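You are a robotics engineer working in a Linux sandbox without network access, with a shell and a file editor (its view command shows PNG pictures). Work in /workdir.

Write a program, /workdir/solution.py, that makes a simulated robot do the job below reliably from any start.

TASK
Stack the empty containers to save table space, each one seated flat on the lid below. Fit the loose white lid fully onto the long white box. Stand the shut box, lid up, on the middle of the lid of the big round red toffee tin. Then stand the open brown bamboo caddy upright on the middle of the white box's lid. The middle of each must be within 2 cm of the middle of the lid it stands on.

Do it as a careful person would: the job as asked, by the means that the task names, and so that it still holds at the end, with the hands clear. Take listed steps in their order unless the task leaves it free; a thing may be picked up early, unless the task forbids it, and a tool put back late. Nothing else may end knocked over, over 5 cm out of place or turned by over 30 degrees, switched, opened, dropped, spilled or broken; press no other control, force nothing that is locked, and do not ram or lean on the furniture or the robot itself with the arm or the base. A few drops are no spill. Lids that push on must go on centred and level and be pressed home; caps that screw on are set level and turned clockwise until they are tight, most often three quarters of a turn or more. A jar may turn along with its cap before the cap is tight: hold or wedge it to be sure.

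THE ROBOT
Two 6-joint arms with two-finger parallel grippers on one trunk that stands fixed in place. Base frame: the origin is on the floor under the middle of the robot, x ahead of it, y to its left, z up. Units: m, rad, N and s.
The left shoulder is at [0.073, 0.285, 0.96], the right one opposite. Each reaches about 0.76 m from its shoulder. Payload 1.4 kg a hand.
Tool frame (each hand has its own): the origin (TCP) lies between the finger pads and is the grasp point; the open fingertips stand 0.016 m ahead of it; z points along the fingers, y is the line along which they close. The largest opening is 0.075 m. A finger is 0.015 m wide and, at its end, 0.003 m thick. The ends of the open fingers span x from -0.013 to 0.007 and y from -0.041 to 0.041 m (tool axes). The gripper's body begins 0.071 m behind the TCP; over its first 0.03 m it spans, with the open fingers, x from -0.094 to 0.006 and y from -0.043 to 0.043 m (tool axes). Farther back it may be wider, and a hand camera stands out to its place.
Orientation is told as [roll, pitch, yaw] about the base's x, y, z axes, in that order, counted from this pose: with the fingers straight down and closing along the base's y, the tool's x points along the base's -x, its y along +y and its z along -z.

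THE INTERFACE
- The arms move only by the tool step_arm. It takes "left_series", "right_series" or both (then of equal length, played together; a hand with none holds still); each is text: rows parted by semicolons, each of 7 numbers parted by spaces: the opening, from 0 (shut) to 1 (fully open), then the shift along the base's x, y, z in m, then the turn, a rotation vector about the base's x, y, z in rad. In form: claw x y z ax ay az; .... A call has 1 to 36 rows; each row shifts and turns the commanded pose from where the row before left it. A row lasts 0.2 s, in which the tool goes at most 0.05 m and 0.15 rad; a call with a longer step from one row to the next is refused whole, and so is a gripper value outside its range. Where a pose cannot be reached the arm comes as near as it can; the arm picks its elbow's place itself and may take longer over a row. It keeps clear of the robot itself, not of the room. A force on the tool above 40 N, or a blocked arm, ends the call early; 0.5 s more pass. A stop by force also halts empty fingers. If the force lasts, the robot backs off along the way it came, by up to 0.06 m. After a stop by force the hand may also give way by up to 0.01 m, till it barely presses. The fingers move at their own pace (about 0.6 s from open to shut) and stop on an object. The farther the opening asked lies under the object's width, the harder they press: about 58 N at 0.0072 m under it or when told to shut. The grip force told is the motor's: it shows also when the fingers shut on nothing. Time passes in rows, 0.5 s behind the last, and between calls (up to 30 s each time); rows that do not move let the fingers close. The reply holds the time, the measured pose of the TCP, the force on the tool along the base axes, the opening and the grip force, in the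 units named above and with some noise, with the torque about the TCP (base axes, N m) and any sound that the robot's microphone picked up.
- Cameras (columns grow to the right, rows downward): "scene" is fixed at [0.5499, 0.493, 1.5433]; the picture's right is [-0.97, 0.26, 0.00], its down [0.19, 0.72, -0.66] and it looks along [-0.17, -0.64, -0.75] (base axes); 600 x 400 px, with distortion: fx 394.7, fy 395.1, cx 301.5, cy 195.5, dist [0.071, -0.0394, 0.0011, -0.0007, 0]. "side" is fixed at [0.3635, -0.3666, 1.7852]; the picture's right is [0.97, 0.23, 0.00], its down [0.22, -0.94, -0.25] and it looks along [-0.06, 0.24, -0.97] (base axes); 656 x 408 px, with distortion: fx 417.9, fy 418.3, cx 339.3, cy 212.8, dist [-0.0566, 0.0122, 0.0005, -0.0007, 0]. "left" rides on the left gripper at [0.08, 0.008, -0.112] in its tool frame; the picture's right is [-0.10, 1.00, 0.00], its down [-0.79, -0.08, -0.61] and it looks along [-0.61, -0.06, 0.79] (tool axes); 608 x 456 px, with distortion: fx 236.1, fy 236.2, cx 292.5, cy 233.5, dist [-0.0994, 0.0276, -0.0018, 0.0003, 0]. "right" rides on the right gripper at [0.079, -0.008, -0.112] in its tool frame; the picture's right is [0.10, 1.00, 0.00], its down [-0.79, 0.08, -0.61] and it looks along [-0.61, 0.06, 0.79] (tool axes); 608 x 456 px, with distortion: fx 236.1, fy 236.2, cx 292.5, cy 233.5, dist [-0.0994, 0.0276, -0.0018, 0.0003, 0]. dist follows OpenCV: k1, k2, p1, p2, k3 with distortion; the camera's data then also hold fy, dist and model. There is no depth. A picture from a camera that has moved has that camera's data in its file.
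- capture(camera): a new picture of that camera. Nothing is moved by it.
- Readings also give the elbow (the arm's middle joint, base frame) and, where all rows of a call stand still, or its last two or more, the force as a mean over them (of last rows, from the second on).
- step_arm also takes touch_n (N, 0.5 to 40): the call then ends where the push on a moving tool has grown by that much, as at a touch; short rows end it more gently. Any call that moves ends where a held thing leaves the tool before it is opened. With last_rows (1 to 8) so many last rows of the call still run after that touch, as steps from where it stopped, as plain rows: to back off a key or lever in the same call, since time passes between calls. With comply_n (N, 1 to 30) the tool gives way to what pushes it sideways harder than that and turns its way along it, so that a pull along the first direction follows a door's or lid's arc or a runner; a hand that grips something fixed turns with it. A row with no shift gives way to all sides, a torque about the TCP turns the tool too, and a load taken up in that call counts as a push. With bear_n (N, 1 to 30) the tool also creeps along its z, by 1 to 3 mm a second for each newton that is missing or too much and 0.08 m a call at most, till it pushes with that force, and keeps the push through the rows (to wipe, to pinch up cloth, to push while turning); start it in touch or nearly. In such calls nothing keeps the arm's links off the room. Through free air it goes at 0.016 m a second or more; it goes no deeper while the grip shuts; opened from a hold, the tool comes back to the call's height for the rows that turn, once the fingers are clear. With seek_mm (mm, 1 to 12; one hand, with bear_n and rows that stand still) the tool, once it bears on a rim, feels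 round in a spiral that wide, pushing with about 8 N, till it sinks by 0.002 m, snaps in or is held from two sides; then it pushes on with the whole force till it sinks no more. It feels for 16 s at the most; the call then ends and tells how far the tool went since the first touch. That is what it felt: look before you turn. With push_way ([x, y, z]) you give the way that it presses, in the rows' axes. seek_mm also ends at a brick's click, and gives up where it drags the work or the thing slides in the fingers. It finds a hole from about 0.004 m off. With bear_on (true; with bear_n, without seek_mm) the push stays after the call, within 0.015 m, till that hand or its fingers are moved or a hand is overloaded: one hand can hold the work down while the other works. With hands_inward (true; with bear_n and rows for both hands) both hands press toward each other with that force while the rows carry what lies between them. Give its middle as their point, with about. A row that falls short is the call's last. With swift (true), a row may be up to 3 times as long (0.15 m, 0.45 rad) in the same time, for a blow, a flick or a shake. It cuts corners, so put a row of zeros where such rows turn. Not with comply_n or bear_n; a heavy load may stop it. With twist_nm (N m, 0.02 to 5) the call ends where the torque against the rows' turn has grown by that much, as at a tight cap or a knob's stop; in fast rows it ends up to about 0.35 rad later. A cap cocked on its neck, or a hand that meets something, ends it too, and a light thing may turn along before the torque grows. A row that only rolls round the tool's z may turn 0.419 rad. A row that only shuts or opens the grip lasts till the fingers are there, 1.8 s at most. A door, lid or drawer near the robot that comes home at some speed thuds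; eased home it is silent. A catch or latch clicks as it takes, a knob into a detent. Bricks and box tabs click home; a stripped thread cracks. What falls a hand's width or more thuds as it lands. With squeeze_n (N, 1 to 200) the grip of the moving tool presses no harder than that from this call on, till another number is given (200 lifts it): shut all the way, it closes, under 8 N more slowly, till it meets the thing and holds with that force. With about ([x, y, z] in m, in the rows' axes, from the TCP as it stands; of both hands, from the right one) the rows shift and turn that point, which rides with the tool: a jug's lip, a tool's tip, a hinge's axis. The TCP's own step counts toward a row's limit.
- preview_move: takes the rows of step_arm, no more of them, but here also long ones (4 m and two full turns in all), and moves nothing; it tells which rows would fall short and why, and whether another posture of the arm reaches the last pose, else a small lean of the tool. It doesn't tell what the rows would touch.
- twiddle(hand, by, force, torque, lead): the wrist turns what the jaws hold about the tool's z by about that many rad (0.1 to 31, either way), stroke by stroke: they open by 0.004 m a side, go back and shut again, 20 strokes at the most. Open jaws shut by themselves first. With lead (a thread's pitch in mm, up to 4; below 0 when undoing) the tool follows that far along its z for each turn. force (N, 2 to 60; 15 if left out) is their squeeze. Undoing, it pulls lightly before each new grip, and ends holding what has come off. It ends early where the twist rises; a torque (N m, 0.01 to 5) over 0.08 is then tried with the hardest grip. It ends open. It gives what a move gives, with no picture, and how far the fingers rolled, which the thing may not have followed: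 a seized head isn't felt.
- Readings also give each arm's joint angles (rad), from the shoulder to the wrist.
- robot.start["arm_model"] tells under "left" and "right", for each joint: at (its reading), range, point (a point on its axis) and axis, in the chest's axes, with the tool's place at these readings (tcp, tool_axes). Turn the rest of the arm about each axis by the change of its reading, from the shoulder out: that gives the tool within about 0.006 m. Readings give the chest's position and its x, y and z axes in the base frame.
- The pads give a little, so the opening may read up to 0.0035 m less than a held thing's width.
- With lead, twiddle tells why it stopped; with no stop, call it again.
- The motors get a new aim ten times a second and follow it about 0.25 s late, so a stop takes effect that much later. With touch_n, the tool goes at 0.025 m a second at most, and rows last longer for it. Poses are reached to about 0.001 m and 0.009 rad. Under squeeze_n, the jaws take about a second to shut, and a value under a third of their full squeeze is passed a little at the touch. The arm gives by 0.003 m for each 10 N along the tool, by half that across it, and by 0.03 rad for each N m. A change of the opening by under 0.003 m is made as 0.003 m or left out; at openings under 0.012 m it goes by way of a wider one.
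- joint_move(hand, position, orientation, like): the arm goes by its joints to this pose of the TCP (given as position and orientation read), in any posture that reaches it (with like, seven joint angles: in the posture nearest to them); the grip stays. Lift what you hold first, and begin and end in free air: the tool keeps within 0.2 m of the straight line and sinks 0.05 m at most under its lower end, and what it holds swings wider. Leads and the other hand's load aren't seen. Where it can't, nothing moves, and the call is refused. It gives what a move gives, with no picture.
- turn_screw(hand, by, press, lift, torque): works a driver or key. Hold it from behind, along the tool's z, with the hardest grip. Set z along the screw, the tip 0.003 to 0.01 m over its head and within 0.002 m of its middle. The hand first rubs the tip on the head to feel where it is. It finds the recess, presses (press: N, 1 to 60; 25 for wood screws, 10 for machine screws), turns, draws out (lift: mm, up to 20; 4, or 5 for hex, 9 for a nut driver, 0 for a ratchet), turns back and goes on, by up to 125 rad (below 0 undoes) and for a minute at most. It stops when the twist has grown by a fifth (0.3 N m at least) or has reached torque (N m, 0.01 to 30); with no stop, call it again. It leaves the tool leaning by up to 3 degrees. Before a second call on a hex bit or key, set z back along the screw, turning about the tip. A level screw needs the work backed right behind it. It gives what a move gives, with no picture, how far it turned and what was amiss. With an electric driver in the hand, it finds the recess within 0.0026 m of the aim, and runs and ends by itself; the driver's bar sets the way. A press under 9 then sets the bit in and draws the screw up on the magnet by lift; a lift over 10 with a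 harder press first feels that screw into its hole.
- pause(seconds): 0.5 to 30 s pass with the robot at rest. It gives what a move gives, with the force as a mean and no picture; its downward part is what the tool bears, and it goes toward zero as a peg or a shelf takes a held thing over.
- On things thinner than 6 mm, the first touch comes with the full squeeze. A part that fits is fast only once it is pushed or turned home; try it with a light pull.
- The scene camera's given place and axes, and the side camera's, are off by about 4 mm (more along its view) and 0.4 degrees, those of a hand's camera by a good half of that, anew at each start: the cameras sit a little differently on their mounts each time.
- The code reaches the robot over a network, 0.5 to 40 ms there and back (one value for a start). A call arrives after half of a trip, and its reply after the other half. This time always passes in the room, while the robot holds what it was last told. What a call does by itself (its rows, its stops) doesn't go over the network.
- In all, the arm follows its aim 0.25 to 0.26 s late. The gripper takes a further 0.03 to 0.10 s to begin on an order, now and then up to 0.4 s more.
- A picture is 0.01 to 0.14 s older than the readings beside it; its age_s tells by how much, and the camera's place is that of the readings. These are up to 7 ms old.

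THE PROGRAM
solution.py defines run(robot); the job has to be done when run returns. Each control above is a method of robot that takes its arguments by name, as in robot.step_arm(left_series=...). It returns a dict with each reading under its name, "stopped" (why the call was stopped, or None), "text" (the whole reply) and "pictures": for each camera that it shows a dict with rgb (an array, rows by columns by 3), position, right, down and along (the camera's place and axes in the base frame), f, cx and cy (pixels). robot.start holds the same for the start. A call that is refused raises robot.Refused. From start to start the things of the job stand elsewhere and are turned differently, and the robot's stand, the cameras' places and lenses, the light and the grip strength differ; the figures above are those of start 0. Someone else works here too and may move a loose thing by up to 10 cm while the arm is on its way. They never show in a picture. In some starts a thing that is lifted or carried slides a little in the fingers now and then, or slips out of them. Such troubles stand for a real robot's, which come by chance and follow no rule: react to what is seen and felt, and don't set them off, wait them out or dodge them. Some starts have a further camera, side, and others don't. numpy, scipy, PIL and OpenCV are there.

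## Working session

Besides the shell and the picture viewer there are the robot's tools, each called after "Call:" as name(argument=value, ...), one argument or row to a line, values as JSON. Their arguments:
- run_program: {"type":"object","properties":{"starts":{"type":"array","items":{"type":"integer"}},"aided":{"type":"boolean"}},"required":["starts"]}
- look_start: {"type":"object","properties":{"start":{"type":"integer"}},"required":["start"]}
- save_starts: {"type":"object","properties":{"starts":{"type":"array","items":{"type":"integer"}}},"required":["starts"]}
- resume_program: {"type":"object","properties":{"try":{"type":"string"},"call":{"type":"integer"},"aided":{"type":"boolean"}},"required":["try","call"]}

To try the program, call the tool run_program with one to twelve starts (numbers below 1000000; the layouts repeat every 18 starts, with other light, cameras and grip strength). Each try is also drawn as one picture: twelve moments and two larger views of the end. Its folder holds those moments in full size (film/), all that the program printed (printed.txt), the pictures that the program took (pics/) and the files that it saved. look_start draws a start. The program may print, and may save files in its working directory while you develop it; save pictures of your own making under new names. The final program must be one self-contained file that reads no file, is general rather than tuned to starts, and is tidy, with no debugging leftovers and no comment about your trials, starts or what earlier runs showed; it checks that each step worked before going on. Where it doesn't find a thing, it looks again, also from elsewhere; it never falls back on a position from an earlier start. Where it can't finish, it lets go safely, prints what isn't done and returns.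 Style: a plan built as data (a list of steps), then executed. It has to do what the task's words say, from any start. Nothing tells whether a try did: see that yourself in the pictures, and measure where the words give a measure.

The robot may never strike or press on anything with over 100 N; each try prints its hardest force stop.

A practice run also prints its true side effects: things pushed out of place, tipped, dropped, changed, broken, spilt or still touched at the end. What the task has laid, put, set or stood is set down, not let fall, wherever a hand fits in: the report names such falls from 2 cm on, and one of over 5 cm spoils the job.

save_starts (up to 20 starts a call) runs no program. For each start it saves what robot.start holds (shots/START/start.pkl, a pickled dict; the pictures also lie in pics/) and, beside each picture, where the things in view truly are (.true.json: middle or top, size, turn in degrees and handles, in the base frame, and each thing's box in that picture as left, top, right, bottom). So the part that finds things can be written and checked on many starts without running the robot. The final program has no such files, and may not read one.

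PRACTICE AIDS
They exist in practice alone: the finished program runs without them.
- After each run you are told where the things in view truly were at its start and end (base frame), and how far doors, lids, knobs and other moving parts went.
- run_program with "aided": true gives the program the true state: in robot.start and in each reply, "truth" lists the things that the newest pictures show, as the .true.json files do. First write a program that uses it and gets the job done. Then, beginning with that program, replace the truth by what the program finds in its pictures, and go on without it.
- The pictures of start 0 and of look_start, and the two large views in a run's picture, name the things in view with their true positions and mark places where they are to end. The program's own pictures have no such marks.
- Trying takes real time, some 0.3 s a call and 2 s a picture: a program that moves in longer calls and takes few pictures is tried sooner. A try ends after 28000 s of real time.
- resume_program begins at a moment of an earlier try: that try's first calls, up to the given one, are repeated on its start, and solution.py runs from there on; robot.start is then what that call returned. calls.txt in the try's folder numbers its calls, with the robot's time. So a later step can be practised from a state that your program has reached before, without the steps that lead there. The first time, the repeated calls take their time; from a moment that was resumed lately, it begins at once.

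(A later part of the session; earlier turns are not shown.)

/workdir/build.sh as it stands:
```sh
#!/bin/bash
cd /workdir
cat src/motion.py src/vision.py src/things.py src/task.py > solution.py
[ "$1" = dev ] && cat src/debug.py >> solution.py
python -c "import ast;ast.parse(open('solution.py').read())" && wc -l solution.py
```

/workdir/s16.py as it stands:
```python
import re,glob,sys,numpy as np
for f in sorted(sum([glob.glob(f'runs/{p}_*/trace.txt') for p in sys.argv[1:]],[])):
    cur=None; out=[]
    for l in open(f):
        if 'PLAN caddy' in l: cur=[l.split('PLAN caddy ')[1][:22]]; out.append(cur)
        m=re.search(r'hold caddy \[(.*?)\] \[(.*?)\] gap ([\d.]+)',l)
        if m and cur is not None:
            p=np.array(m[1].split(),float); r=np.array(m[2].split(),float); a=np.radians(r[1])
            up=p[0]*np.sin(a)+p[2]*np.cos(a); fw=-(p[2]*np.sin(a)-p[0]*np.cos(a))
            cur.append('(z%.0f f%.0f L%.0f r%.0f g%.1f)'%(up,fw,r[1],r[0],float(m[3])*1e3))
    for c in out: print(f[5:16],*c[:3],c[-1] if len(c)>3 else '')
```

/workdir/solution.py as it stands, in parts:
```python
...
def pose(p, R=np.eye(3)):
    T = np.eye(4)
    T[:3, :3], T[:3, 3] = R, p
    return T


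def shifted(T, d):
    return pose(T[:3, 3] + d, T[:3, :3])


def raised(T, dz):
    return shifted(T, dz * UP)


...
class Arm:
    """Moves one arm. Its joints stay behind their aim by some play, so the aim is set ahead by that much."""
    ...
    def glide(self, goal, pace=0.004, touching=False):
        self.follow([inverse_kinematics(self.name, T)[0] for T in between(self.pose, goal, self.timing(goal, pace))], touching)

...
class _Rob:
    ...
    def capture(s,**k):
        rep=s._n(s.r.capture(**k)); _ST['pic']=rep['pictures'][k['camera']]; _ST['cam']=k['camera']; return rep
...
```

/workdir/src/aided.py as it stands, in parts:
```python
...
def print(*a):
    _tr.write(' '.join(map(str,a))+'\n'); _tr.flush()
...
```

Call:
run_program(
  starts=[43,44,45,46,47,48,49,50,51,52,53,54],
  aided=true,
)

```text
start 43: the program ran to its end; ended at 200 s after 156 calls; force stops 0; side effects: none; picture: runs/028_start43/film.png
truly, at the start (base frame, m): long white box middle [0.449, -0.323, 0.776], turned -90.0 degrees; toffee tin lid middle [0.55, -0.05, 0.82], turned -90.0 degrees; bamboo caddy middle [0.353, 0.187, 0.818], turned -145.0 degrees; long white box lid middle [0.37, -0.23, 0.759], turned -90.0 degrees; toffee tin middle [0.55, -0.05, 0.788], turned -90.0 degrees
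truly, at the end (base frame, m): long white box middle [0.552, -0.047, 0.855], turned -151.0 degrees; toffee tin lid middle [0.55, -0.05, 0.82], turned -90.0 degrees; bamboo caddy middle [0.563, -0.052, 0.951], turned 170.0 degrees; long white box lid middle [0.552, -0.047, 0.874], turned -151.0 degrees; postal scale tare button middle [0.594, -0.485, 0.769], slid to -0.0 (shut 0.0, open 0.002); toffee tin middle [0.55, -0.05, 0.788], turned -90.0 degrees
truly, parts that move: postal scale tare button slides from 0 (shut) to 2 (open) mm: -0 at the start, -0 to -0 on the way, -0 at the end; small chain bell clapper turns from -26 (shut) to 26 (open) degrees: 0 at the start, 0 to 0 on the way, 0 at the end; small chain bell turns from 0 (shut) to 360 (open) degrees: -0.2 at the start, -0.2 to -0.2 on the way, -0.2 at the end; tiny chain bell turns from 0 (shut) to 360 (open) degrees: 0 at the start, 0 to 0 on the way, 0 at the end; medium chain bell clapper turns from -25 (shut) to 25 (open) degrees: 0 at the start, 0 to 0 on the way, 0 at the end; medium chain bell turns from 0 (shut) to 360 (open) degrees: -1.3 at the start, -1.3 to -1.3 on the way, -1.3 at the end; tiny string bell turns from 0 (shut) to 360 (open) degrees: 0.1 at the start, 0.1 to 0.1 on the way, 0.1 at the end; mini cow bell clip jaw turns from 0 (shut) to 32 (open) degrees: -0 at the start, -0 to -0 on the way, -0 at the end
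done

start 44: the program ran to its end; ended at 218 s after 173 calls; force stops 0; side effects: none; picture: runs/028_start44/film.png
truly, at the start (base frame, m): long white box middle [0.472, -0.326, 0.776], turned -90.0 degrees; toffee tin lid middle [0.55, 0.0, 0.82], turned -90.0 degrees; bamboo caddy middle [0.369, 0.261, 0.818], turned -134.0 degrees; long white box lid middle [0.37, -0.18, 0.759], turned -90.0 degrees; toffee tin middle [0.55, 0.0, 0.788], turned -90.0 degrees; postal scale tare button middle [0.594, -0.435, 0.769], slid to -0.0 (shut 0.0, open 0.002); postal scale middle [0.68, -0.38, 0.759], turned -90.0 degrees; pen middle [0.615, -0.525, 0.755], turned -30.0 degrees
truly, at the end (base frame, m): long white box middle [0.554, 0.003, 0.855], turned 28.0 degrees; toffee tin lid middle [0.55, 0.0, 0.82], turned -90.0 degrees; bamboo caddy middle [0.552, 0.004, 0.951], turned -161.0 degrees; long white box lid middle [0.554, 0.003, 0.874], turned 28.0 degrees; postal scale tare button middle [0.594, -0.435, 0.769], slid to -0.0 (shut 0.0, open 0.002)
truly, parts that move: postal scale tare button slides from 0 (shut) to 2 (open) mm: -0 at the start, -0 to -0 on the way, -0 at the end; small chain bell clapper turns from -26 (shut) to 26 (open) degrees: 0 at the start, 0 to 0 on the way, 0 at the end; tiny chain bell turns from 0 (shut) to 360 (open) degrees: 0 at the start, 0 to 0 on the way, 0 at the end; small chain bell turns from 0 (shut) to 360 (open) degrees: -0.2 at the start, -0.2 to -0.2 on the way, -0.2 at the end; medium chain bell clapper turns from -25 (shut) to 25 (open) degrees: 0 at the start, 0 to 0 on the way, 0 at the end; tiny string bell turns from 0 (shut) to 360 (open) degrees: 0.1 at the start, 0.1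 to 0.1 on the way, 0.1 at the end; mini cow bell clip jaw turns from 0 (shut) to 32 (open) degrees: -0 at the start, -0 to -0 on the way, -0 at the end; medium chain bell turns from 0 (shut) to 360 (open) degrees: -1.3 at the start, -1.3 to -1.3 on the way, -1.3 at the end
done

start 45: the program ran to its end; ended at 196 s after 150 calls; force stops 0; side effects: none; picture: runs/028_start45/film.png
truly, at the start (base frame, m): long white box middle [0.485, -0.221, 0.776], turned -90.0 degrees; toffee tin lid middle [0.55, 0.05, 0.82], turned -90.0 degrees; bamboo caddy middle [0.371, 0.204, 0.818], turned -13.0 degrees; long white box lid middle [0.37, -0.13, 0.759], turned -90.0 degrees; toffee tin middle [0.55, 0.05, 0.788], turned -90.0 degrees; postal scale tare button middle [0.594, -0.385, 0.769], slid to -0.0 (shut 0.0, open 0.002); postal scale middle [0.68, -0.33, 0.759], turned -90.0 degrees; pen middle [0.615, -0.475, 0.755], turned -30.0 degrees
truly, at the end (base frame, m): long white box middle [0.553, 0.05, 0.855], turned -144.0 degrees; toffee tin lid middle [0.55, 0.05, 0.82], turned -90.0 degrees; bamboo caddy middle [0.552, 0.05, 0.951], turned 24.0 degrees; long white box lid middle [0.553, 0.05, 0.874], turned -144.0 degrees; postal scale tare button middle [0.594, -0.385, 0.769], slid to -0.0 (shut 0.0, open 0.002); toffee tin middle [0.55, 0.05, 0.788], turned -90.0 degrees; pen middle [0.615, -0.475, 0.755], turned -30.0 degrees
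truly, parts that move: postal scale tare button slides from 0 (shut) to 2 (open) mm: -0 at the start, -0 to -0 on the way, -0 at the end; small chain bell clapper turns from -26 (shut) to 26 (open) degrees: 0 at the start, 0 to 0 on the way, 0 at the end; tiny chain bell turns from 0 (shut) to 360 (open) degrees: 0 at the start, 0 to 0 on the way, 0 at the end; small chain bell turns from 0 (shut) to 360 (open) degrees: -0.2 at the start, -0.2 to -0.2 on the way, -0.2 at the end; medium chain bell clapper turns from -25 (shut) to 25 (open) degrees: 0 at the start, 0 to 0 on the way, 0 at the end; medium chain bell turns from 0 (shut) to 360 (open) degrees: -1.3 at the start, -1.3 to -1.3 on the way, -1.3 at the end; tiny string bell turns from 0 (shut) to 360 (open) degrees: 0.1 at the start, 0.1 to 0.1 on the way, 0.1 at the end; mini cow bell clip jaw turns from 0 (shut) to 32 (open) degrees: -0 at the start, -0 to -0 on the way, -0 at the end
done

start 46: the program ran to its end; ended at 197 s after 153 calls; force stops 0; side effects: none; picture: runs/028_start46/film.png
truly, at the start (base frame, m): long white box middle [0.503, -0.251, 0.776], turned -90.0 degrees; toffee tin lid middle [0.55, 0.0, 0.82], turned -90.0 degrees; bamboo caddy middle [0.387, 0.165, 0.818], turned -12.0 degrees; long white box lid middle [0.37, -0.18, 0.759], turned -90.0 degrees; toffee tin middle [0.55, 0.0, 0.788], turned -90.0 degrees; postal scale tare button middle [0.594, -0.435, 0.769], slid to -0.0 (shut 0.0, open 0.002)
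truly, at the end (base frame, m): long white box middle [0.55, -0.001, 0.855], turned -149.0 degrees; toffee tin lid middle [0.55, 0.0, 0.82], turned -90.0 degrees; bamboo caddy middle [0.554, 0.002, 0.951], turned -40.0 degrees; long white box lid middle [0.55, -0.001, 0.874], turned -149.0 degrees; postal scale tare button middle [0.594, -0.435, 0.769], slid to -0.0 (shut 0.0, open 0.002)
truly, parts that move: postal scale tare button slides from 0 (shut) to 2 (open) mm: -0 at the start, -0 to -0 on the way, -0 at the end; small chain bell clapper turns from -26 (shut) to 26 (open) degrees: 0 at the start, 0 to 0 on the way, 0 at the end; small chain bell turns from 0 (shut) to 360 (open) degrees: -0.2 at the start, -0.2 to -0.2 on the way, -0.2 at the end; tiny chain bell turns from 0 (shut) to 360 (open) degrees: 0 at the start, 0 to 0 on the way, 0 at the end; medium chain bell clapper turns from -25 (shut) to 25 (open) degrees: 0 at the start, 0 to 0 on the way, 0 at the end; medium chain bell turns from 0 (shut) to 360 (open) degrees: -1.3 at the start, -1.3 to -1.3 on the way, -1.3 at the end; large chain bell turns from 0 (shut) to 360 (open) degrees: 0.3 at the start, 0.3 to 0.3 on the way, 0.3 at the end; tiny string bell turns from 0 (shut) to 360 (open) degrees: 0.1 at the start, 0.1 to 0.1 on the way, 0.1 at the end
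done

start 47: the program ran to its end; ended at 188 s after 151 calls; force stops 0; side effects: none; picture: runs/028_start47/film.png
truly, at the start (base frame, m): long white box middle [0.507, -0.162, 0.776], turned -90.0 degrees; toffee tin lid middle [0.55, 0.05, 0.82], turned -90.0 degrees; bamboo caddy middle [0.387, 0.233, 0.818], turned -61.0 degrees; long white box lid middle [0.37, -0.13, 0.759], turned -90.0 degrees; toffee tin middle [0.55, 0.05, 0.788], turned -90.0 degrees; postal scale tare button middle [0.594, -0.385, 0.769], slid to -0.0 (shut 0.0, open 0.002); postal scale middle [0.68, -0.33, 0.759], turned -90.0 degrees; pen middle [0.615, -0.475, 0.755], turned -30.0 degrees
truly, at the end (base frame, m): long white box middle [0.55, 0.051, 0.855], turned -143.0 degrees; toffee tin lid middle [0.55, 0.05, 0.82], turned -90.0 degrees; bamboo caddy middle [0.548, 0.05, 0.952], turned -28.0 degrees; long white box lid middle [0.55, 0.051, 0.875], turned -143.0 degrees; postal scale tare button middle [0.594, -0.385, 0.769], slid to -0.0 (shut 0.0, open 0.002); toffee tin middle [0.55, 0.05, 0.788], turned -90.0 degrees; pen middle [0.615, -0.475, 0.755], turned -30.0 degrees
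truly, parts that move: postal scale tare button slides from 0 (shut) to 2 (open) mm: -0 at the start, -0 to -0 on the way, -0 at the end; small chain bell clapper turns from -26 (shut) to 26 (open) degrees: 0 at the start, 0 to 0 on the way, 0 at the end; tiny chain bell turns from 0 (shut) to 360 (open) degrees: 0 at the start, 0 to 0 on the way, 0 at the end; small chain bell turns from 0 (shut) to 360 (open) degrees: -0.2 at the start, -0.2 to -0.2 on the way, -0.2 at the end; medium chain bell clapper turns from -25 (shut) to 25 (open) degrees: 0 at the start, 0 to 0 on the way, 0 at the end; medium chain bell turns from 0 (shut) to 360 (open) degrees: -1.3 at the start, -1.3 to -1.3 on the way, -1.3 at the end; large chain bell turns from 0 (shut) to 360 (open) degrees: 0.3 at the start, 0.3 to 0.3 on the way, 0.3 at the end; tiny string bell turns from 0 (shut) to 360 (open) degrees: 0.1 at the start, 0.1 to 0.1 on the way, 0.1 at the end
done

start 48: the program ran to its end; ended at 173 s after 136 calls; force stops 0; side effects: none; picture: runs/028_start48/film.png
truly, at the start (base frame, m): long white box middle [0.415, -0.264, 0.776], turned -90.0 degrees; toffee tin lid middle [0.5, 0.0, 0.82], turned -90.0 degrees; bamboo caddy middle [0.442, 0.254, 0.818], turned -159.0 degrees; long white box lid middle [0.32, -0.18, 0.759], turned -90.0 degrees; toffee tin middle [0.5, 0.0, 0.788], turned -90.0 degrees; postal scale tare button middle [0.544, -0.435, 0.769], slid to -0.0 (shut 0.0, open 0.002); pen middle [0.565, -0.525, 0.755], turned -30.0 degrees
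truly, at the end (base frame, m): long white box middle [0.504, -0.001, 0.855], turned -145.0 degrees; toffee tin lid middle [0.5, 0.0, 0.82], turned -90.0 degrees; bamboo caddy middle [0.497, -0.005, 0.951], turned -165.0 degrees; long white box lid middle [0.504, -0.001, 0.874], turned -145.0 degrees; postal scale tare button middle [0.544, -0.435, 0.769], slid to -0.0 (shut 0.0, open 0.002); postal scale middle [0.63, -0.38, 0.759], turned -90.0 degrees; pen middle [0.565, -0.525, 0.755], turned -30.0 degrees; toffee tin middle [0.5, 0.0, 0.788], turned -90.0 degrees; brass turtle middle [0.633, 0.411, 0.757], turned -50.0 degrees
truly, parts that move: postal scale tare button slides from 0 (shut) to 2 (open) mm: -0 at the start, -0 to -0 on the way, -0 at the end; small chain bell clapper turns from -26 (shut) to 26 (open) degrees: 0 at the start, 0 to 0 on the way, 0 at the end; tiny chain bell turns from 0 (shut) to 360 (open) degrees: 0 at the start, 0 to 0 on the way, 0 at the end; small chain bell turns from 0 (shut) to 360 (open) degrees: -0.2 at the start, -0.2 to -0.2 on the way, -0.2 at the end; medium chain bell clapper turns from -25 (shut) to 25 (open) degrees: 0 at the start, 0 to 0 on the way, 0 at the end; medium chain bell turns from 0 (shut) to 360 (open) degrees: -1.3 at the start, -1.3 to -1.3 on the way, -1.3 at the end; large chain bell turns from 0 (shut) to 360 (open) degrees: 0.3 at the start, 0.3 to 0.3 on the way, 0.3 at the end; tiny string bell turns from 0 (shut) to 360 (open) degrees: 0.1 at the start, 0.1 to 0.1 on the way, 0.1 at the end
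done

start 49: the program ran to its end; ended at 209 s after 159 calls; force stops 0; side effects: none; picture: runs/028_start49/film.png
truly, at the start (base frame, m): long white box middle [0.51, -0.233, 0.776], turned -90.0 degrees; toffee tin lid middle [0.55, -0.05, 0.82], turned -90.0 degrees; bamboo caddy middle [0.334, 0.088, 0.818], turned -99.0 degrees; long white box lid middle [0.37, -0.23, 0.759], turned -90.0 degrees; toffee tin middle [0.55, -0.05, 0.788], turned -90.0 degrees; postal scale tare button middle [0.594, -0.485, 0.769], slid to -0.0 (shut 0.0, open 0.002)
truly, at the end (base frame, m): long white box middle [0.555, -0.049, 0.855], turned -155.0 degrees; toffee tin lid middle [0.55, -0.05, 0.82], turned -90.0 degrees; bamboo caddy middle [0.556, -0.048, 0.952], turned -123.0 degrees; long white box lid middle [0.555, -0.049, 0.875], turned -155.0 degrees; postal scale tare button middle [0.594, -0.485, 0.769], slid to -0.0 (shut 0.0, open 0.002); toffee tin middle [0.55, -0.05, 0.788], turned -90.0 degrees
truly, parts that move: postal scale tare button slides from 0 (shut) to 2 (open) mm: -0 at the start, -0 to -0 on the way, -0 at the end; small chain bell turns from 0 (shut) to 360 (open) degrees: -0.2 at the start, -0.2 to -0.2 on the way, -0.2 at the end; tiny chain bell turns from 0 (shut) to 360 (open) degrees: 0 at the start, 0 to 0 on the way, 0 at the end; medium chain bell turns from 0 (shut) to 360 (open) degrees: -1.3 at the start, -1.3 to -1.3 on the way, -1.3 at the end; large chain bell turns from 0 (shut) to 360 (open) degrees: 0.3 at the start, 0.3 to 0.3 on the way, 0.3 at the end; small chain bell clapper turns from -26 (shut) to 26 (open) degrees: 0 at the start, 0 to 0 on the way, 0 at the end; medium chain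 bell clapper turns from -25 (shut) to 25 (open) degrees: 0 at the start, 0 to 0 on the way, 0 at the end; tiny string bell turns from 0 (shut) to 360 (open) degrees: 0.1 at the start, 0.1 to 0.1 on the way, 0.1 at the end
done

start 50: the program ran to its end; ended at 334 s after 260 calls; force stops 0; side effects: none; picture: runs/028_start50/film.png
truly, at the start (base frame, m): long white box middle [0.537, -0.357, 0.776], turned -90.0 degrees; toffee tin lid middle [0.6, 0.0, 0.82], turned -90.0 degrees; bamboo caddy middle [0.556, 0.181, 0.818], turned -141.0 degrees; long white box lid middle [0.42, -0.18, 0.759], turned -90.0 degrees; toffee tin middle [0.6, 0.0, 0.788], turned -90.0 degrees
truly, at the end (base frame, m): long white box middle [0.599, 0.002, 0.855], turned 29.0 degrees; toffee tin lid middle [0.6, 0.0, 0.82], turned -90.0 degrees; bamboo caddy middle [0.609, 0.0, 0.951], turned -151.0 degrees; long white box lid middle [0.599, 0.002, 0.874], turned 29.0 degrees; postal scale tare button middle [0.644, -0.435, 0.769], slid to -0.0 (shut 0.0, open 0.002)
truly, parts that move: postal scale tare button slides from 0 (shut) to 2 (open) mm: -0 at the start, -0 to -0 on the way, -0 at the end; small chain bell turns from 0 (shut) to 360 (open) degrees: -0.2 at the start, -0.2 to -0.2 on the way, -0.2 at the end; small chain bell clapper turns from -26 (shut) to 26 (open) degrees: 0 at the start, 0 to 0 on the way, 0 at the end; tiny chain bell turns from 0 (shut) to 360 (open) degrees: 0 at the start, 0 to 0 on the way, 0 at the end; tiny string bell turns from 0 (shut) to 360 (open) degrees: 0.1 at the start, 0.1 to 0.1 on the way, 0.1 at the end; mini cow bell clip jaw turns from 0 (shut) to 32 (open) degrees: -0 at the start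, -0 to -0 on the way, -0 at the end; medium chain bell turns from 0 (shut) to 360 (open) degrees: -1.3 at the start, -1.3 to -1.3 on the way, -1.3 at the end; large chain bell turns from 0 (shut) to 360 (open) degrees: 0.3 at the start, 0.3 to 0.3 on the way, 0.3 at the end
fit the lid onto the box: the lid is sliding out of the fingers
done

start 51: the program ran to its end; ended at 258 s after 196 calls; force stops 0; side effects: none; picture: runs/028_start51/film.png
truly, at the start (base frame, m): long white box middle [0.519, -0.214, 0.776], turned -90.0 degrees; toffee tin lid middle [0.55, 0.0, 0.82], turned -90.0 degrees; bamboo caddy middle [0.424, 0.198, 0.818], turned 122.0 degrees; long white box lid middle [0.37, -0.18, 0.759], turned -90.0 degrees; toffee tin middle [0.55, 0.0, 0.788], turned -90.0 degrees; postal scale tare button middle [0.594, -0.435, 0.769], slid to -0.0 (shut 0.0, open 0.002); postal scale middle [0.68, -0.38, 0.759], turned -90.0 degrees
truly, at the end (base frame, m): long white box middle [0.552, 0.002, 0.855], turned -150.0 degrees; toffee tin lid middle [0.55, 0.0, 0.82], turned -90.0 degrees; bamboo caddy middle [0.55, 0.005, 0.951], turned 97.0 degrees; long white box lid middle [0.552, 0.002, 0.874], turned -150.0 degrees; postal scale tare button middle [0.594, -0.435, 0.769], slid to -0.0 (shut 0.0, open 0.002)
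truly, parts that move: postal scale tare button slides from 0 (shut) to 2 (open) mm: -0 at the start, -0 to -0 on the way, -0 at the end; small chain bell clapper turns from -26 (shut) to 26 (open) degrees: 0 at the start, 0 to 0 on the way, 0 at the end; tiny chain bell turns from 0 (shut) to 360 (open) degrees: 0 at the start, 0 to 0 on the way, 0 at the end; small chain bell turns from 0 (shut) to 360 (open) degrees: -0.2 at the start, -0.2 to -0.2 on the way, -0.2 at the end; medium chain bell clapper turns from -25 (shut) to 25 (open) degrees: 0 at the start, 0 to 0 on the way, 0 at the end; medium chain bell turns from 0 (shut) to 360 (open) degrees: -1.3 at the start, -1.3 to -1.3 on the way, -1.3 at the end; large chain bell turns from 0 (shut) to 360 (open) degrees: 0.3 at the start, 0.3 to 0.3 on the way, 0.3 at the end; tiny string bell turns from 0 (shut) to 360 (open) degrees: 0.1 at the start, 0.1 to 0.1 on the way, 0.1 at the end
done

start 52: the program ran to its end; ended at 235 s after 186 calls; force stops 0; side effects: caddy tipped; caddy was dropped, not set down; picture: runs/028_start52/film.png
truly, at the start (base frame, m): long white box middle [0.49, -0.283, 0.776], turned -90.0 degrees; toffee tin lid middle [0.55, 0.05, 0.82], turned -90.0 degrees; bamboo caddy middle [0.488, 0.331, 0.818], turned 13.0 degrees; long white box lid middle [0.37, -0.13, 0.759], turned -90.0 degrees; toffee tin middle [0.55, 0.05, 0.788], turned -90.0 degrees
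truly, at the end (base frame, m): long white box middle [0.552, 0.051, 0.855], turned -144.0 degrees; toffee tin lid middle [0.551, 0.045, 0.82], turned -91.0 degrees; bamboo caddy middle [0.526, 0.209, 0.828], turned 10.0 degrees; long white box lid middle [0.552, 0.051, 0.874], turned -144.0 degrees; postal scale tare button middle [0.594, -0.385, 0.769], slid to -0.0 (shut 0.0, open 0.002); toffee tin middle [0.551, 0.045, 0.788], turned -91.0 degrees; pen middle [0.615, -0.475, 0.755], turned -30.0 degrees
truly, parts that move: postal scale tare button slides from 0 (shut) to 2 (open) mm: -0 at the start, -0 to -0 on the way, -0 at the end; small chain bell clapper turns from -26 (shut) to 26 (open) degrees: 0 at the start, 0 to 0 on the way, 0 at the end; tiny chain bell turns from 0 (shut) to 360 (open) degrees: 0 at the start, 0 to 0 on the way, 0 at the end; small chain bell turns from 0 (shut) to 360 (open) degrees: -0.2 at the start, -0.2 to -0.2 on the way, -0.2 at the end; medium chain bell clapper turns from -25 (shut) to 25 (open) degrees: 0 at the start, 0 to 0 on the way, 0 at the end; medium chain bell turns from 0 (shut) to 360 (open) degrees: -1.3 at the start, -1.3 to -1.3 on the way, -1.3 at the end; tiny string bell turns from 0 (shut) to 360 (open) degrees: 0.1 at the start, 0.1 to 0.1 on the way, 0.1 at the end; mini cow bell clip jaw turns from 0 (shut) to 32 (open) degrees: -0 at the start, -0 to -0 on the way, -0 at the end
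stand the caddy on the box: stopped in row 13 (left hand): the held thing left the tool; the commanded pose is now the measured one
stand the caddy on the box: the caddy is not where it was
stand the caddy on the box: the caddy is not where it was
stand the caddy on the box: the caddy is not where it was
stand the caddy on the box: the caddy is not where it was
not done: stand the caddy on the box

start 53: the program ran to its end; ended at 217 s after 170 calls; force stops 0; side effects: none; picture: runs/028_start53/film.png
truly, at the start (base frame, m): long white box middle [0.526, -0.383, 0.776], turned -90.0 degrees; toffee tin lid middle [0.55, -0.05, 0.82], turned -90.0 degrees; bamboo caddy middle [0.544, 0.176, 0.818], turned 156.0 degrees; long white box lid middle [0.37, -0.23, 0.759], turned -90.0 degrees; toffee tin middle [0.55, -0.05, 0.788], turned -90.0 degrees; postal scale tare button middle [0.594, -0.485, 0.769], slid to -0.0 (shut 0.0, open 0.002)
truly, at the end (base frame, m): long white box middle [0.552, -0.052, 0.855], turned 30.0 degrees; toffee tin lid middle [0.55, -0.05, 0.82], turned -90.0 degrees; bamboo caddy middle [0.553, -0.053, 0.951], turned 138.0 degrees; long white box lid middle [0.552, -0.052, 0.874], turned 30.0 degrees; postal scale tare button middle [0.594, -0.485, 0.769], slid to -0.0 (shut 0.0, open 0.002); toffee tin middle [0.55, -0.05, 0.788], turned -90.0 degrees
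truly, parts that move: postal scale tare button slides from 0 (shut) to 2 (open) mm: -0 at the start, -0 to -0 on the way, -0 at the end; small chain bell turns from 0 (shut) to 360 (open) degrees: -0.2 at the start, -0.2 to -0.2 on the way, -0.2 at the end; medium chain bell clapper turns from -25 (shut) to 25 (open) degrees: 0 at the start, 0 to 0 on the way, 0 at the end; medium chain bell turns from 0 (shut) to 360 (open) degrees: -1.3 at the start, -1.3 to -1.3 on the way, -1.3 at the end; large chain bell turns from 0 (shut) to 360 (open) degrees: 0.3 at the start, 0.3 to 0.3 on the way, 0.3 at the end; small chain bell clapper turns from -26 (shut) to 26 (open) degrees: 0 at the start, 0 to 0 on the way, 0 at the end; tiny chain bell turns from 0 (shut) to 360 (open) degrees: 0 at the start, 0 to 0 on the way, 0 at the end; tiny string bell turns from 0 (shut) to 360 (open) degrees: 0.1 at the start, 0.1 to 0.1 on the way, 0.1 at the end
done

start 54: the program ran to its end; ended at 203 s after 152 calls; force stops 0; side effects: none; picture: runs/028_start54/film.png
truly, at the start (base frame, m): long white box middle [0.456, -0.383, 0.776], turned -90.0 degrees; toffee tin lid middle [0.5, -0.05, 0.82], turned -90.0 degrees; bamboo caddy middle [0.456, 0.225, 0.818], turned 141.0 degrees; long white box lid middle [0.32, -0.23, 0.759], turned -90.0 degrees; toffee tin middle [0.5, -0.05, 0.788], turned -90.0 degrees; postal scale tare button middle [0.544, -0.485, 0.769], slid to -0.0 (shut 0.0, open 0.002)
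truly, at the end (base frame, m): long white box middle [0.504, -0.052, 0.855], turned 31.0 degrees; toffee tin lid middle [0.5, -0.05, 0.82], turned -90.0 degrees; bamboo caddy middle [0.502, -0.052, 0.951], turned 136.0 degrees; long white box lid middle [0.504, -0.052, 0.874], turned 31.0 degrees; postal scale tare button middle [0.544, -0.485, 0.769], slid to -0.0 (shut 0.0, open 0.002); toffee tin middle [0.5, -0.05, 0.788], turned -90.0 degrees; brass turtle middle [0.633, 0.361, 0.757], turned -50.0 degrees; postal scale middle [0.63, -0.43, 0.759], turned -90.0 degrees
truly, parts that move: postal scale tare button slides from 0 (shut) to 2 (open) mm: -0 at the start, -0 to -0 on the way, -0 at the end; small chain bell clapper turns from -26 (shut) to 26 (open) degrees: 0 at the start, 0 to 0 on the way, 0 at the end; small chain bell turns from 0 (shut) to 360 (open) degrees: -0.2 at the start, -0.2 to -0.2 on the way, -0.2 at the end; tiny chain bell turns from 0 (shut) to 360 (open) degrees: 0 at the start, 0 to 0 on the way, 0 at the end; medium chain bell clapper turns from -25 (shut) to 25 (open) degrees: 0 at the start, 0 to 0 on the way, 0 at the end; medium chain bell turns from 0 (shut) to 360 (open) degrees: -1.3 at the start, -1.3 to -1.3 on the way, -1.3 at the end; tiny string bell turns from 0 (shut) to 360 (open) degrees: 0.1 at the start, 0.1 to 0.1 on the way, 0.1 at the end; large chain bell turns from 0 (shut) to 360 (open) degrees: 0.3 at the start, 0.3 to 0.3 on the way, 0.3 at the end
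done
```

```bash
cd /workdir && n=$(grep -n "PLAN caddy" runs/028_start52/trace.txt | head -1 | cut -d: -f1); sed -n "${n},+22p" runs/028_start52/trace.txt | cut -c1-200; python s16.py 028; ls runs | grep "start16\|start34\|start52"; n=$(grep -n "PLAN caddy" runs/025_start34/trace.txt | head -1 | cut -d: -f1); sed -n "$((n+12)),+16p" runs/025_start34/trace.txt | cut -c1-200; cat exp_cad.py
```

```text
135.2 PLAN caddy left lean 50 y-0.043 [483.  323.2 748.4] y-10.5 t0.0 -> [549.6  43.  919.6] y-27.7 t0.0 margins 0.45 [0.46, 0.66]
138.8     mv r c108 [ 325.  -351.6 1097.3] err [85.  68.4 -2.7] f [ 3.6 -0.1  2.6] 
140.1   grip left 0.04 gap 0.0399
142.4     mv l c110 [392.6 294.1 987.8] err [-3.5 -0.9  3.7] f [3.3 2.6 1.8] 
142.4   #27 left locate caddy g0.82 [496.9 320.1 751.8] y-10.7 t2.2 d [14.  -3.   3.4] TRUE [488. 331. 818.] y13 t0
144.7     mv l c112 [460.4 285.3 938.2] err [-2.5 -2.2 -1.6] f [-6.3 -0.1 -0.8] 
144.7   #28 left locate caddy g0.71 [493.4 324.1 751.1] y-9.8 t2.5 d [-3.6  4.  -0.7] TRUE [488. 331. 818.] y13 t0
147.2     mv l c114 [485.  285.4 917.3] err [ 0.2 -0.8 -0. ] f [-3.   1.3 -0.6] 
147.2   #29 left locate caddy g0.62 [492.6 326.3 751. ] y-9.9 t2.4 d [-0.7  2.2 -0.2] TRUE [488. 331. 818.] y13 t0
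148.0     mv l c116 [486.3 286.7 919.2] err [ 2.2 -1.5  2.1] f [-2.9 -2.3 -2.1] 
148.0   #30 left locate caddy g0.63 [492.4 327.4 751.4] y-10.1 t2.4 d [-0.3  1.1  0.5] TRUE [488. 331. 818.] y13 t0
148.9     mv l c118 [486.2 288.2 919.1] err [ 1.8 -1.2  1.5] f [-1.   0.3 -1.6] 
148.9   #31 left locate caddy g0.63 [492.  327.6 751.4] y-9.5 t2.3 d [-0.4  0.2  0. ] TRUE [488. 331. 818.] y13 t0
149.7     mv l c120 [485.1 290.6 918.5] err [0.8 1.1 0.9] f [-2.4 -0.5  1.6] 
149.7   #32 left locate caddy g0.62 [491.6 327.8 751.3] y-9.8 t2.2 d [-0.4  0.2 -0.1] TRUE [488. 331. 818.] y13 t0
151.4     mv l c122 [485.  289.6 901.5] err [ 0.4 -0.2 -0.1] f [0.7 0.3 2.9] 
152.9     mv l c123 [483.1 288.9 880.8] err [-1.5 -0.9 -0.8] f [-0.3  0.1  2. ] 
153.8     mv l c124 [485.  290.1 876. ] err [ 0.4  0.3 -0.6] f [ 0.  -1.5  1.9] 
156.6   grip left 0 gap 0.0087
158.3     mv l c126 [482.2 289.8 891.5] err [-3.3 -0.3 -4. ] f [ 0.4 -0.9 -4. ] 
158.3   #33 left match caddy g0.73 [487.2 326.6 766.8] y-10.4 t2.3 d [-0.1 -1.   0. ] TRUE [484. 329. 833.] y12 t1
158.3   hold caddy [96.6 40.9 76.9] [-0.1 49.1  0. ] gap 0.0087
161.7 !! ['heard: thud'] stopped in row 13 (left hand): the held thing left the tool; the commanded pose is now the measured one
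028_start43 right lean 50 y-0.043  (z122 f-1 L52 r1 g7.7) (z123 f-1 L53 r1 g7.7) (z123 f0 L52 r0 g7.7)
028_start44 right lean 55 y0.043 [ (z124 f1 L44 r2 g6.5) (z125 f1 L40 r2 g6.0) (z125 f0 L40 r2 g6.0)
028_start45 left lean 50 y0.043 [3 (z124 f3 L49 r2 g7.5) (z124 f4 L48 r3 g7.5) 
028_start46 right lean 55 y0.043 [ (z124 f6 L55 r-0 g9.2) (z126 f4 L49 r0 g8.0) (z126 f5 L48 r0 g8.0)
028_start47 left lean 50 y0.043 [3 (z122 f-0 L50 r-0 g7.7) (z121 f3 L48 r2 g7.7) (z122 f3 L48 r2 g7.7)
028_start48 left lean 45 y0.043 [4 (z123 f3 L43 r2 g6.7) (z123 f3 L44 r2 g6.7) (z124 f2 L43 r2 g6.7)
028_start49 right lean 50 y-0.043  (z123 f3 L45 r-2 g7.0) (z123 f1 L44 r-2 g7.0) (z123 f1 L44 r-2 g7.0)
028_start50 left lean 60 y0.043 [5 (z133 f2 L60 r-0 g7.4) (z133 f2 L60 r-0 g7.4) (z133 f-0 L60 r-0 g7.4)
028_start51 right lean 55 y-0.043  (z126 f-1 L52 r0 g6.3) (z135 f-0 L50 r-1 g6.3) (z136 f0 L50 r-1 g6.3)
028_start52 left lean 50 y-0.043 [ (z123 f5 L49 r-0 g8.7) 
028_start52 left lean 50 y0.043 [5 
028_start52 left lean 45 y-0.043 [ 
028_start52 left lean 45 y0.043 [5 
028_start52 left lean 50 y-0.043 [ 
028_start53 left lean 60 y-0.043 [ (z124 f6 L60 r-0 g10.2) (z124 f6 L59 r-1 g10.2) (z126 f2 L53 r0 g8.6)
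028_start54 left lean 50 y0.043 [4 (z122 f4 L46 r2 g7.1) (z122 f4 L46 r2 g7.1) (z122 f4 L46 r2 g7.1)
022_start16
025_start34
027_start34
028_start52
158.7   #34 left locate caddy g0.70 [493.8 327.1 751.3] y-4.3 t2.7 d [ 0.6 -0.4 -0.1] TRUE [488. 331. 818.] y13 t0
160.3     mv l c129 [488.4 288.8 899.9] err [-1.2 -0.4 -1.8] f [-0.8 -0.5  2.3] 
161.8     mv l c130 [488.  290.3 880.3] err [-1.6  1.1 -1.4] f [-0.7 -0.7  1.3] 
162.9     mv l c131 [489.9 288.3 875.9] err [ 0.3 -0.9 -0.8] f [ 0.6 -0.4  2.9] 
165.7   grip left 0 gap 0.009
167.4     mv l c133 [485.3 286.9 890.8] err [-3.9 -0.1 -3.8] f [ 1.3  0.6 -3.1] 
167.4   #35 left match caddy g0.65 [487.1 325.3 768.4] y-3.3 t2.5 d [-0.5  0.6  2.6] TRUE [482. 328. 834.] y15 t1
167.4   hold caddy [94.9 43.7 74.3] [-0.9 49.8 -0.1] gap 0.0087
171.2     mv l c135 [ 486.5  286.3 1043.2] err [ 1.2 -0.6 -0.3] f [-3.2  0.5 -5.8] 
176.3     mv l c136 [ 536.6   22.3 1042.3] err [ 0.1  1.9 -1.3] f [-7.8  5.5 -4.4] 
176.3   #36 left match caddy g0.76 [586.5  45.1 921.6] y-27.3 t15.8 d [ 33.2 -12.    1.6] TRUE [570.  58. 985.] y-19 t14
176.3   hold caddy [ 71.7  48.3 100.6] [-2.3 35.6  1.5] gap 0.0059
179.3     mv r c138 [ 374.8  -76.8 1087.4] err [ 1.7 -1.  -2.6] f [-2.5 -2.8 -3.3] 
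179.3   #37 scene locate tin g0.53 [552.1  48.8 751.4] y-2.9 t0.2 d [ 0.1 -3.5 -2.3] TRUE [550.  50. 820.] y-90 t0
179.3   #38 side locate tin g0.43 [547.5  49.9 752.9] y-0.4 t0.0 d [-4.5 -2.4 -0.8] TRUE [550.  50. 820.] y-90 t0
179.3   #39 right locate tin g0.82 [563.   67.9 745.2] y-0.2 t2.5 d [11.  15.7 -8.5] TRUE [550.  50. 820.] y-90 t0
179.3   #37 scene locate caddy g0.00 [566.8  60.8 916.6] y36.9 t0.2 d [13.6  9.6 -0.9] TRUE [570.  58. 985.] y-19 t14

def _run(robot):
    job=Job(robot); job.survey()
    def state(tag,hand):
        robot.capture(camera='scene'); t=_ST['truth']['bamboo caddy']
        print('  %s gap %.4f tilt %s z %.4f rel'%(tag,hand.gap,t['tilt'],t['centre'][2]),np.round((np.array(t['centre'])-hand.pose[:3,3])@hand.pose[:3,:3]*1e3,1))
    for lean,z,fw,sq in ((55,0.131,0,200),(55,0.123,0.005,200),(55,0.115,0.010,200),(55,0.131,0,25),(55,0.123,0.005,25),(40,0.123,0.002,200)):
        HANDLING[CADDY]=Handling([pose([fw,y,z],tool_axes(0,lean)) for y in (0.0435,)],0.04,0.165-z,sq,(0.001,0.02))
        print(lean,z,fw,sq)
        try:
            P=job.places[CADDY]
            hand,hover=job.take(CADDY,[[raised(facing('left',pose(P[:3,3])),0.17)]])
            state('up',hand); T=hand.pose
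            hand.glide(shifted(T,[0.05,-0.2,0]),0.012); state('out',hand)
            hand.play([np.zeros(6)]*30); state('wait',hand)
            hand.glide(T,0.012); state('back',hand)
            hand.look_past_load()
            hand.bring(raised(hand.taken_from,0.015),0.008); hand.lower(0.04); hand.release(); job.places[CADDY]=hand.taken_from
        except Setback as e:
            print(e); job.let_go(); job.survey()
```

```bash
cd /workdir && sed -n 120,132p runs/028_start52/calls.txt | cut -c1-260; python s16.py 022 | grep -i "start1[0-9]"; cat vv.py | head -30; python vv.py 028_start52 2 600 27 33 >/dev/null; ls runs/028_start52/film
```

```text
120 149.7 s step_arm
121 149.7 s capture
122 151.4 s step_arm
123 152.9 s step_arm
124 153.8 s step_arm
125 156.6 s step_arm
126 158.3 s step_arm
127 158.3 s capture
128 161.7 s step_arm
129 163.2 s step_arm
130 164.0 s step_arm
131 165.3 s step_arm
132 166.4 s step_arm
022_start10 right lean 55 y-0.043  (z124 f7 L56 r-0 g9.1) (z122 f8 L54 r-1 g9.1) (z123 f8 L54 r-1 g9.1)
022_start11 left lean 50 y0.043 [3 (z121 f4 L53 r-1 g9.0) (z121 f5 L53 r-0 g9.0) 
022_start12 left lean 45 y0.043 [4 
022_start12 left lean 45 y-0.043 [ (z121 f-1 L42 r-1 g6.3) (z122 f2 L41 r-2 g6.3) (z122 f2 L41 r-2 g6.3)
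022_start12 right lean 45 y-0.043  (z124 f1 L44 r-1 g7.0) (z124 f2 L44 r-2 g7.0) (z124 f2 L44 r-2 g7.0)
022_start15 right lean 55 y-0.043  (z124 f5 L55 r-0 g9.5) (z123 f6 L54 r-1 g9.1) 
022_start16 left lean 50 y-0.043 [ (z124 f1 L44 r-2 g6.7) (z124 f1 L44 r-2 g6.7) (z124 f1 L44 r-2 g6.7)
# vv.py RUN cols size ids...   id[:k][m]  (k = fit index -> crop; m = colour map)
from lib import *
import sys
run,cols,size=sys.argv[1],int(sys.argv[2]),int(sys.argv[3]); ims=[]
for a in sys.argv[4:]:
    if '/' in a: run,a=a.split('/')
    m=a.endswith('m'); a=a.rstrip('m'); i,*k=map(int,a.split(':'))
    if k:
        L,p,v=vget(run,i,k[0]); f=L['fits'][k[0]]; kind=KINDS[f['kind']]
        ims.append(crop(p,v,kind,f['T'],size,f"{run[-4:]}#{i} {f['kind']} {f['grade']:.2f}",kind.colour if m else None))
    else:
        L,p,v=vget(run,i); im=np.ascontiguousarray(p['rgb'][:,:,::-1]) if not m else np.uint8(255*np.dstack([v.maps['card'],v.maps['brown'],v.maps['red']]).clip(0,1))
        for j,f in enumerate(L['fits']):
            if f['grade'] or f['what']!='survey': v.clear=np.unpackbits(f['clear'])[:v.clear.size].reshape(v.clear.shape); draw(im,v,KINDS[f['kind']].marks,f['T'],(0,255,0) if f['grade'] else (0,0,255))
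        c=np.zeros((size,size*4//3,3),np.uint8); s=min(size/im.shape[0],c.shape[1]/im.shape[1]); im=cv2.resize(im,None,fx=s,fy=s,interpolation=cv2.INTER_AREA)[:size,:c.shape[1]]; c[:im.shape[0],:im.shape[1]]=im
        ims.append(caption(c,f"{run[-4:]}#{i} {L['cam']}"))
w=max(i.shape[1] for i in ims); sheet([np.pad(i,((0,0),(0,w-i.shape[1]),(0,0))) for i in ims],cols)
00_0s.png
01_12s.png
02_37s.png
03_54s.png
04_77s.png
05_94s.png
06_118s.png
07_135s.png
08_172s.png
09_192s.png
10_221s.png
11_235s.png
```

View /workdir/view/a.png

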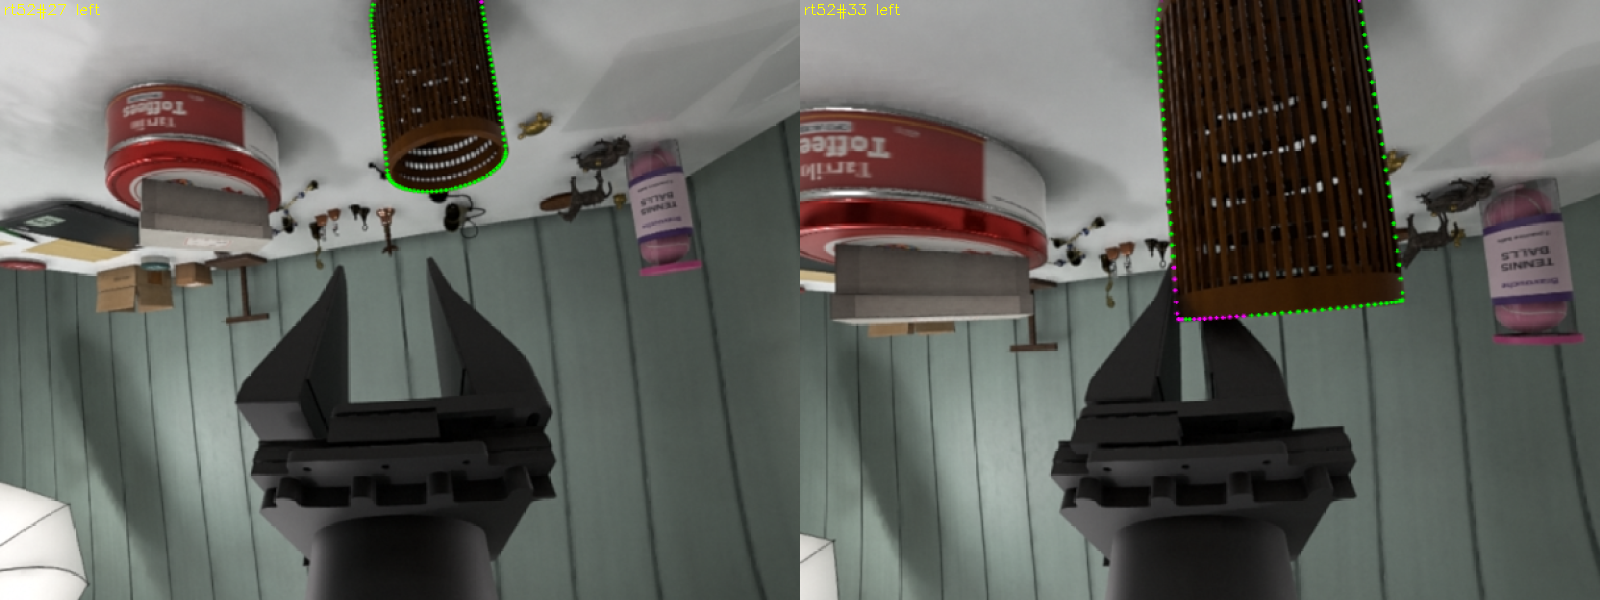

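```bash
cd /workdir && cat > exp_rise.py <<'EOF'

def _run(robot):
    hand=Arm(robot,'left'); hand.claw=0
    def state(tag):
        r=robot.capture(camera='scene'); t=_ST['truth'].get('bamboo caddy')
        print('%s t%.1f z %.3f gap %.4f grip %.1f tilt %s rel'%(tag,_ST['clock'],hand.pose[2,3],hand.gap,r['left_grip_force'],t['tilt']),np.round((np.array(t['centre'])-hand.pose[:3,3])@hand.pose[:3,:3]*1e3,1),r['left_ft_force'],r['left_torque'])
    state('start')
    try:
        for i in range(8):
            hand.glide(raised(hand.pose,0.02),0.01); state('up')
        for i in range(3):
            hand.glide(shifted(hand.pose,[0,-0.03,0]),0.01); state('side')
    except Setback as e: print(e); state('lost')
EOF
./build.sh dev >/dev/null && cat exp_rise.py >> solution.py
```

```text
(no output)
```

Call:
resume_program(
  try="028_start52",
  call=127,
  aided=true,
)

```text
start 52: the program crashed; ended at 158 s after 1 calls; force stops 0; side effects: caddy is still touched; picture: runs/029_start52/film.png
truly, at the start (base frame, m): long white box middle [0.49, -0.283, 0.776], turned -90.0 degrees; toffee tin lid middle [0.55, 0.05, 0.82], turned -90.0 degrees; bamboo caddy middle [0.488, 0.331, 0.818], turned 13.0 degrees; long white box lid middle [0.37, -0.13, 0.759], turned -90.0 degrees; toffee tin middle [0.55, 0.05, 0.788], turned -90.0 degrees
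truly, at the end (base frame, m): long white box middle [0.551, 0.054, 0.855], turned -144.0 degrees; toffee tin lid middle [0.55, 0.05, 0.82], turned -90.0 degrees; bamboo caddy middle [0.484, 0.329, 0.833], turned 12.0 degrees; long white box lid middle [0.551, 0.054, 0.874], turned -144.0 degrees; tiny string bell middle [0.713, 0.254, 0.761], turned to 0.1 degrees (shut 0.0, open 360.0); toffee tin middle [0.55, 0.05, 0.788], turned -90.0 degrees; brass turtle middle [0.683, 0.461, 0.757], turned -50.0 degrees; tiny chain bell middle [0.725, 0.117, 0.756], turned to 0.0 degrees (shut 0.0, open 360.0); large poly bag middle [0.663, 0.594, 0.752]; small string bell middle [0.841, 0.315, 0.764], turned to -3.0 degrees (shut 0.0, open 360.0); ribbed bell middle [0.855, 0.147, 0.766], turned -42.0 degrees; small chain bell middle [0.776, 0.019, 0.756], turned to -0.2 degrees (shut 0.0, open 360.0); postal scale tare button middle [0.594, -0.385, 0.769], slid to -0.0 (shut 0.0, open 0.002); mini cow bell clip jaw middle [0.854, 0.101, 0.793], turned to -0.0 degrees (shut 0.0, open 32.0); mini cow bell clip middle [0.859, 0.102, 0.787], turned to -0.6 degrees (shut -55.0, open 55.0); mini cow bell middle [0.857, 0.101, 0.762], turned -81.0 degrees
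truly, parts that move: postal scale tare button slides from 0 (shut) to 2 (open) mm: -0 at the start, -0 to -0 on the way, -0 at the end; tiny chain bell turns from 0 (shut) to 360 (open) degrees: 0 at the start, 0 to 0 on the way, 0 at the end; small chain bell turns from 0 (shut) to 360 (open) degrees: -0.2 at the start, -0.2 to -0.2 on the way, -0.2 at the end; medium chain bell clapper turns from -25 (shut) to 25 (open) degrees: 0 at the start, 0 to 0 on the way, 0 at the end; medium chain bell turns from 0 (shut) to 360 (open) degrees: -1.3 at the start, -1.3 to -1.3 on the way, -1.3 at the end; tiny string bell turns from 0 (shut) to 360 (open) degrees: 0.1 at the start, 0.1 to 0.1 on the way, 0.1 at the end; mini cow bell clip jaw turns from 0 (shut) to 32 (open) degrees: -0 at the start, -0 to -0 on the way, -0 at the end; mini cow bell clip turns from -55 (shut) to 55 (open) degrees: -0.6 at the start, -0.6 to -0.6 on the way, -0.6 at the end
Traceback (most recent call last):
  File "solution.py", line 1084, in run
    try: _run(_Rob(robot))
         ~~~~^^^^^^^^^^^^^
  File "solution.py", line 1093, in _run
    state('start')
    ~~~~~^^^^^^^^^
  File "solution.py", line 1092, in state
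    print('%s t%.1f z %.3f gap %.4f grip %.1f tilt %s rel'%(tag,_ST['clock'],hand.pose[2,3],hand.gap,r['left_grip_force'],t['tilt']),np.round((np.array(t['centre'])-hand.pose[:3,3])@hand.pose[:3,:3]*1e3,1),r['left_ft_force'],r['left_torque'])
                                                                                                     ~^^^^^^^^^^^^^^^^^^^
KeyError: 'left_grip_force'
```

```bash
cd /workdir && cat > exp_rise.py <<'EOF'

def _run(robot):
    hand=Arm(robot,'left'); hand.claw=0
    def state(tag):
        r=robot.capture(camera='side'); t=_ST['truth'].get('bamboo caddy')
        print('%s t%.1f z %.3f gap %.4f tilt %s rel'%(tag,_ST['clock'],hand.pose[2,3],hand.gap,t['tilt']),np.round((np.array(t['centre'])-hand.pose[:3,3])@hand.pose[:3,:3]*1e3,1),hand.force)
    state('start')
    try:
        for i in range(8):
            hand.glide(raised(hand.pose,0.02),0.01); state('up')
        for i in range(3):
            hand.glide(shifted(hand.pose,[0,-0.03,0]),0.01); state('side')
    except Setback as e: print(e); state('lost')
EOF
./build.sh dev >/dev/null && cat exp_rise.py >> solution.py; python - <<'EOF'
import pickle
mv,st=pickle.load(open('/workdir/runs/029_start52/moves.pkl','rb')); print(st.keys())
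EOF
```

```text
dict_keys(['stopped', 'text', 'clock', 'left_position', 'left_orientation', 'left_ft_force', 'left_torque', 'left_finger_gap', 'left_grip_force', 'left_joint angles', 'left_elbow', 'right_position', 'right_orientation', 'right_ft_force', 'right_torque', 'right_finger_gap', 'right_grip_force', 'right_joint angles', 'right_elbow', 'chest position', 'chest axes', 'taken', 'truth', 'arm_model'])
```

Call:
resume_program(
  try="028_start52",
  call=127,
  aided=true,
)

```text
start 52: the program ran to its end; ended at 163 s after 9 calls; force stops 0; side effects: caddy tipped; caddy was dropped, not set down; picture: runs/030_start52/film.png
truly, at the start (base frame, m): long white box middle [0.49, -0.283, 0.776], turned -90.0 degrees; toffee tin lid middle [0.55, 0.05, 0.82], turned -90.0 degrees; bamboo caddy middle [0.488, 0.331, 0.818], turned 13.0 degrees; long white box lid middle [0.37, -0.13, 0.759], turned -90.0 degrees; toffee tin middle [0.55, 0.05, 0.788], turned -90.0 degrees
truly, at the end (base frame, m): long white box middle [0.552, 0.051, 0.855], turned -143.0 degrees; toffee tin lid middle [0.551, 0.045, 0.82], turned -89.0 degrees; bamboo caddy middle [0.596, 0.205, 0.796], turned -4.0 degrees; long white box lid middle [0.552, 0.051, 0.874], turned -143.0 degrees; tiny string bell middle [0.713, 0.254, 0.761], turned to 0.1 degrees (shut 0.0, open 360.0); toffee tin middle [0.551, 0.045, 0.788], turned -89.0 degrees; brass turtle middle [0.683, 0.461, 0.757], turned -50.0 degrees; tiny chain bell middle [0.725, 0.117, 0.756], turned to 0.0 degrees (shut 0.0, open 360.0); small string bell middle [0.841, 0.315, 0.764], turned to -3.0 degrees (shut 0.0, open 360.0); large poly bag middle [0.663, 0.594, 0.752]; postal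 scale tare button middle [0.594, -0.385, 0.769], slid to -0.0 (shut 0.0, open 0.002)
truly, parts that move: tiny string bell turns from 0 (shut) to 360 (open) degrees: 0.1 at the start, 0.1 to 0.1 on the way, 0.1 at the end; tiny chain bell turns from 0 (shut) to 360 (open) degrees: 0 at the start, 0 to 0 on the way, 0 at the end; small string bell turns from 0 (shut) to 360 (open) degrees: -3 at the start, -3 to -3 on the way, -3 at the end; small chain bell turns from 0 (shut) to 360 (open) degrees: -0.2 at the start, -0.2 to -0.2 on the way, -0.2 at the end; postal scale tare button slides from 0 (shut) to 2 (open) mm: -0 at the start, -0 to -0 on the way, -0 at the end; mini cow bell clip jaw turns from 0 (shut) to 32 (open) degrees: -0 at the start, -0 to -0 on the way, -0 at the end; mini cow bell clip turns from -55 (shut) to 55 (open) degrees: -0.6 at the start, -0.6 to -0.6 on the way, -0.6 at the end
start t0.0 z 0.891 gap 0.0087 tilt 1 rel [47.7 40.7 32. ] [ 0.1 -0.3 -3. ]
up t159.4 z 0.918 gap 0.0087 tilt 0 rel [47.2 40.9 32.4] [ 0.  -1.2 -3.7]
up t160.6 z 0.944 gap 0.0087 tilt 1 rel [48.4 40.9 32.2] [-0.5  0.6 -2.8]
up t161.7 z 0.970 gap 0.0081 tilt 5 rel [45.1 42.  36.7] [ 0.6  0.1 -4.5]
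stopped in row 3 (left hand): the held thing left the tool; the commanded pose is now the measured one
lost t163.4 z 1.000 gap 0.0000 tilt 90 rel [ 97.5 -61.7 214.4] [ 0.2 -0.2  0.2]
```

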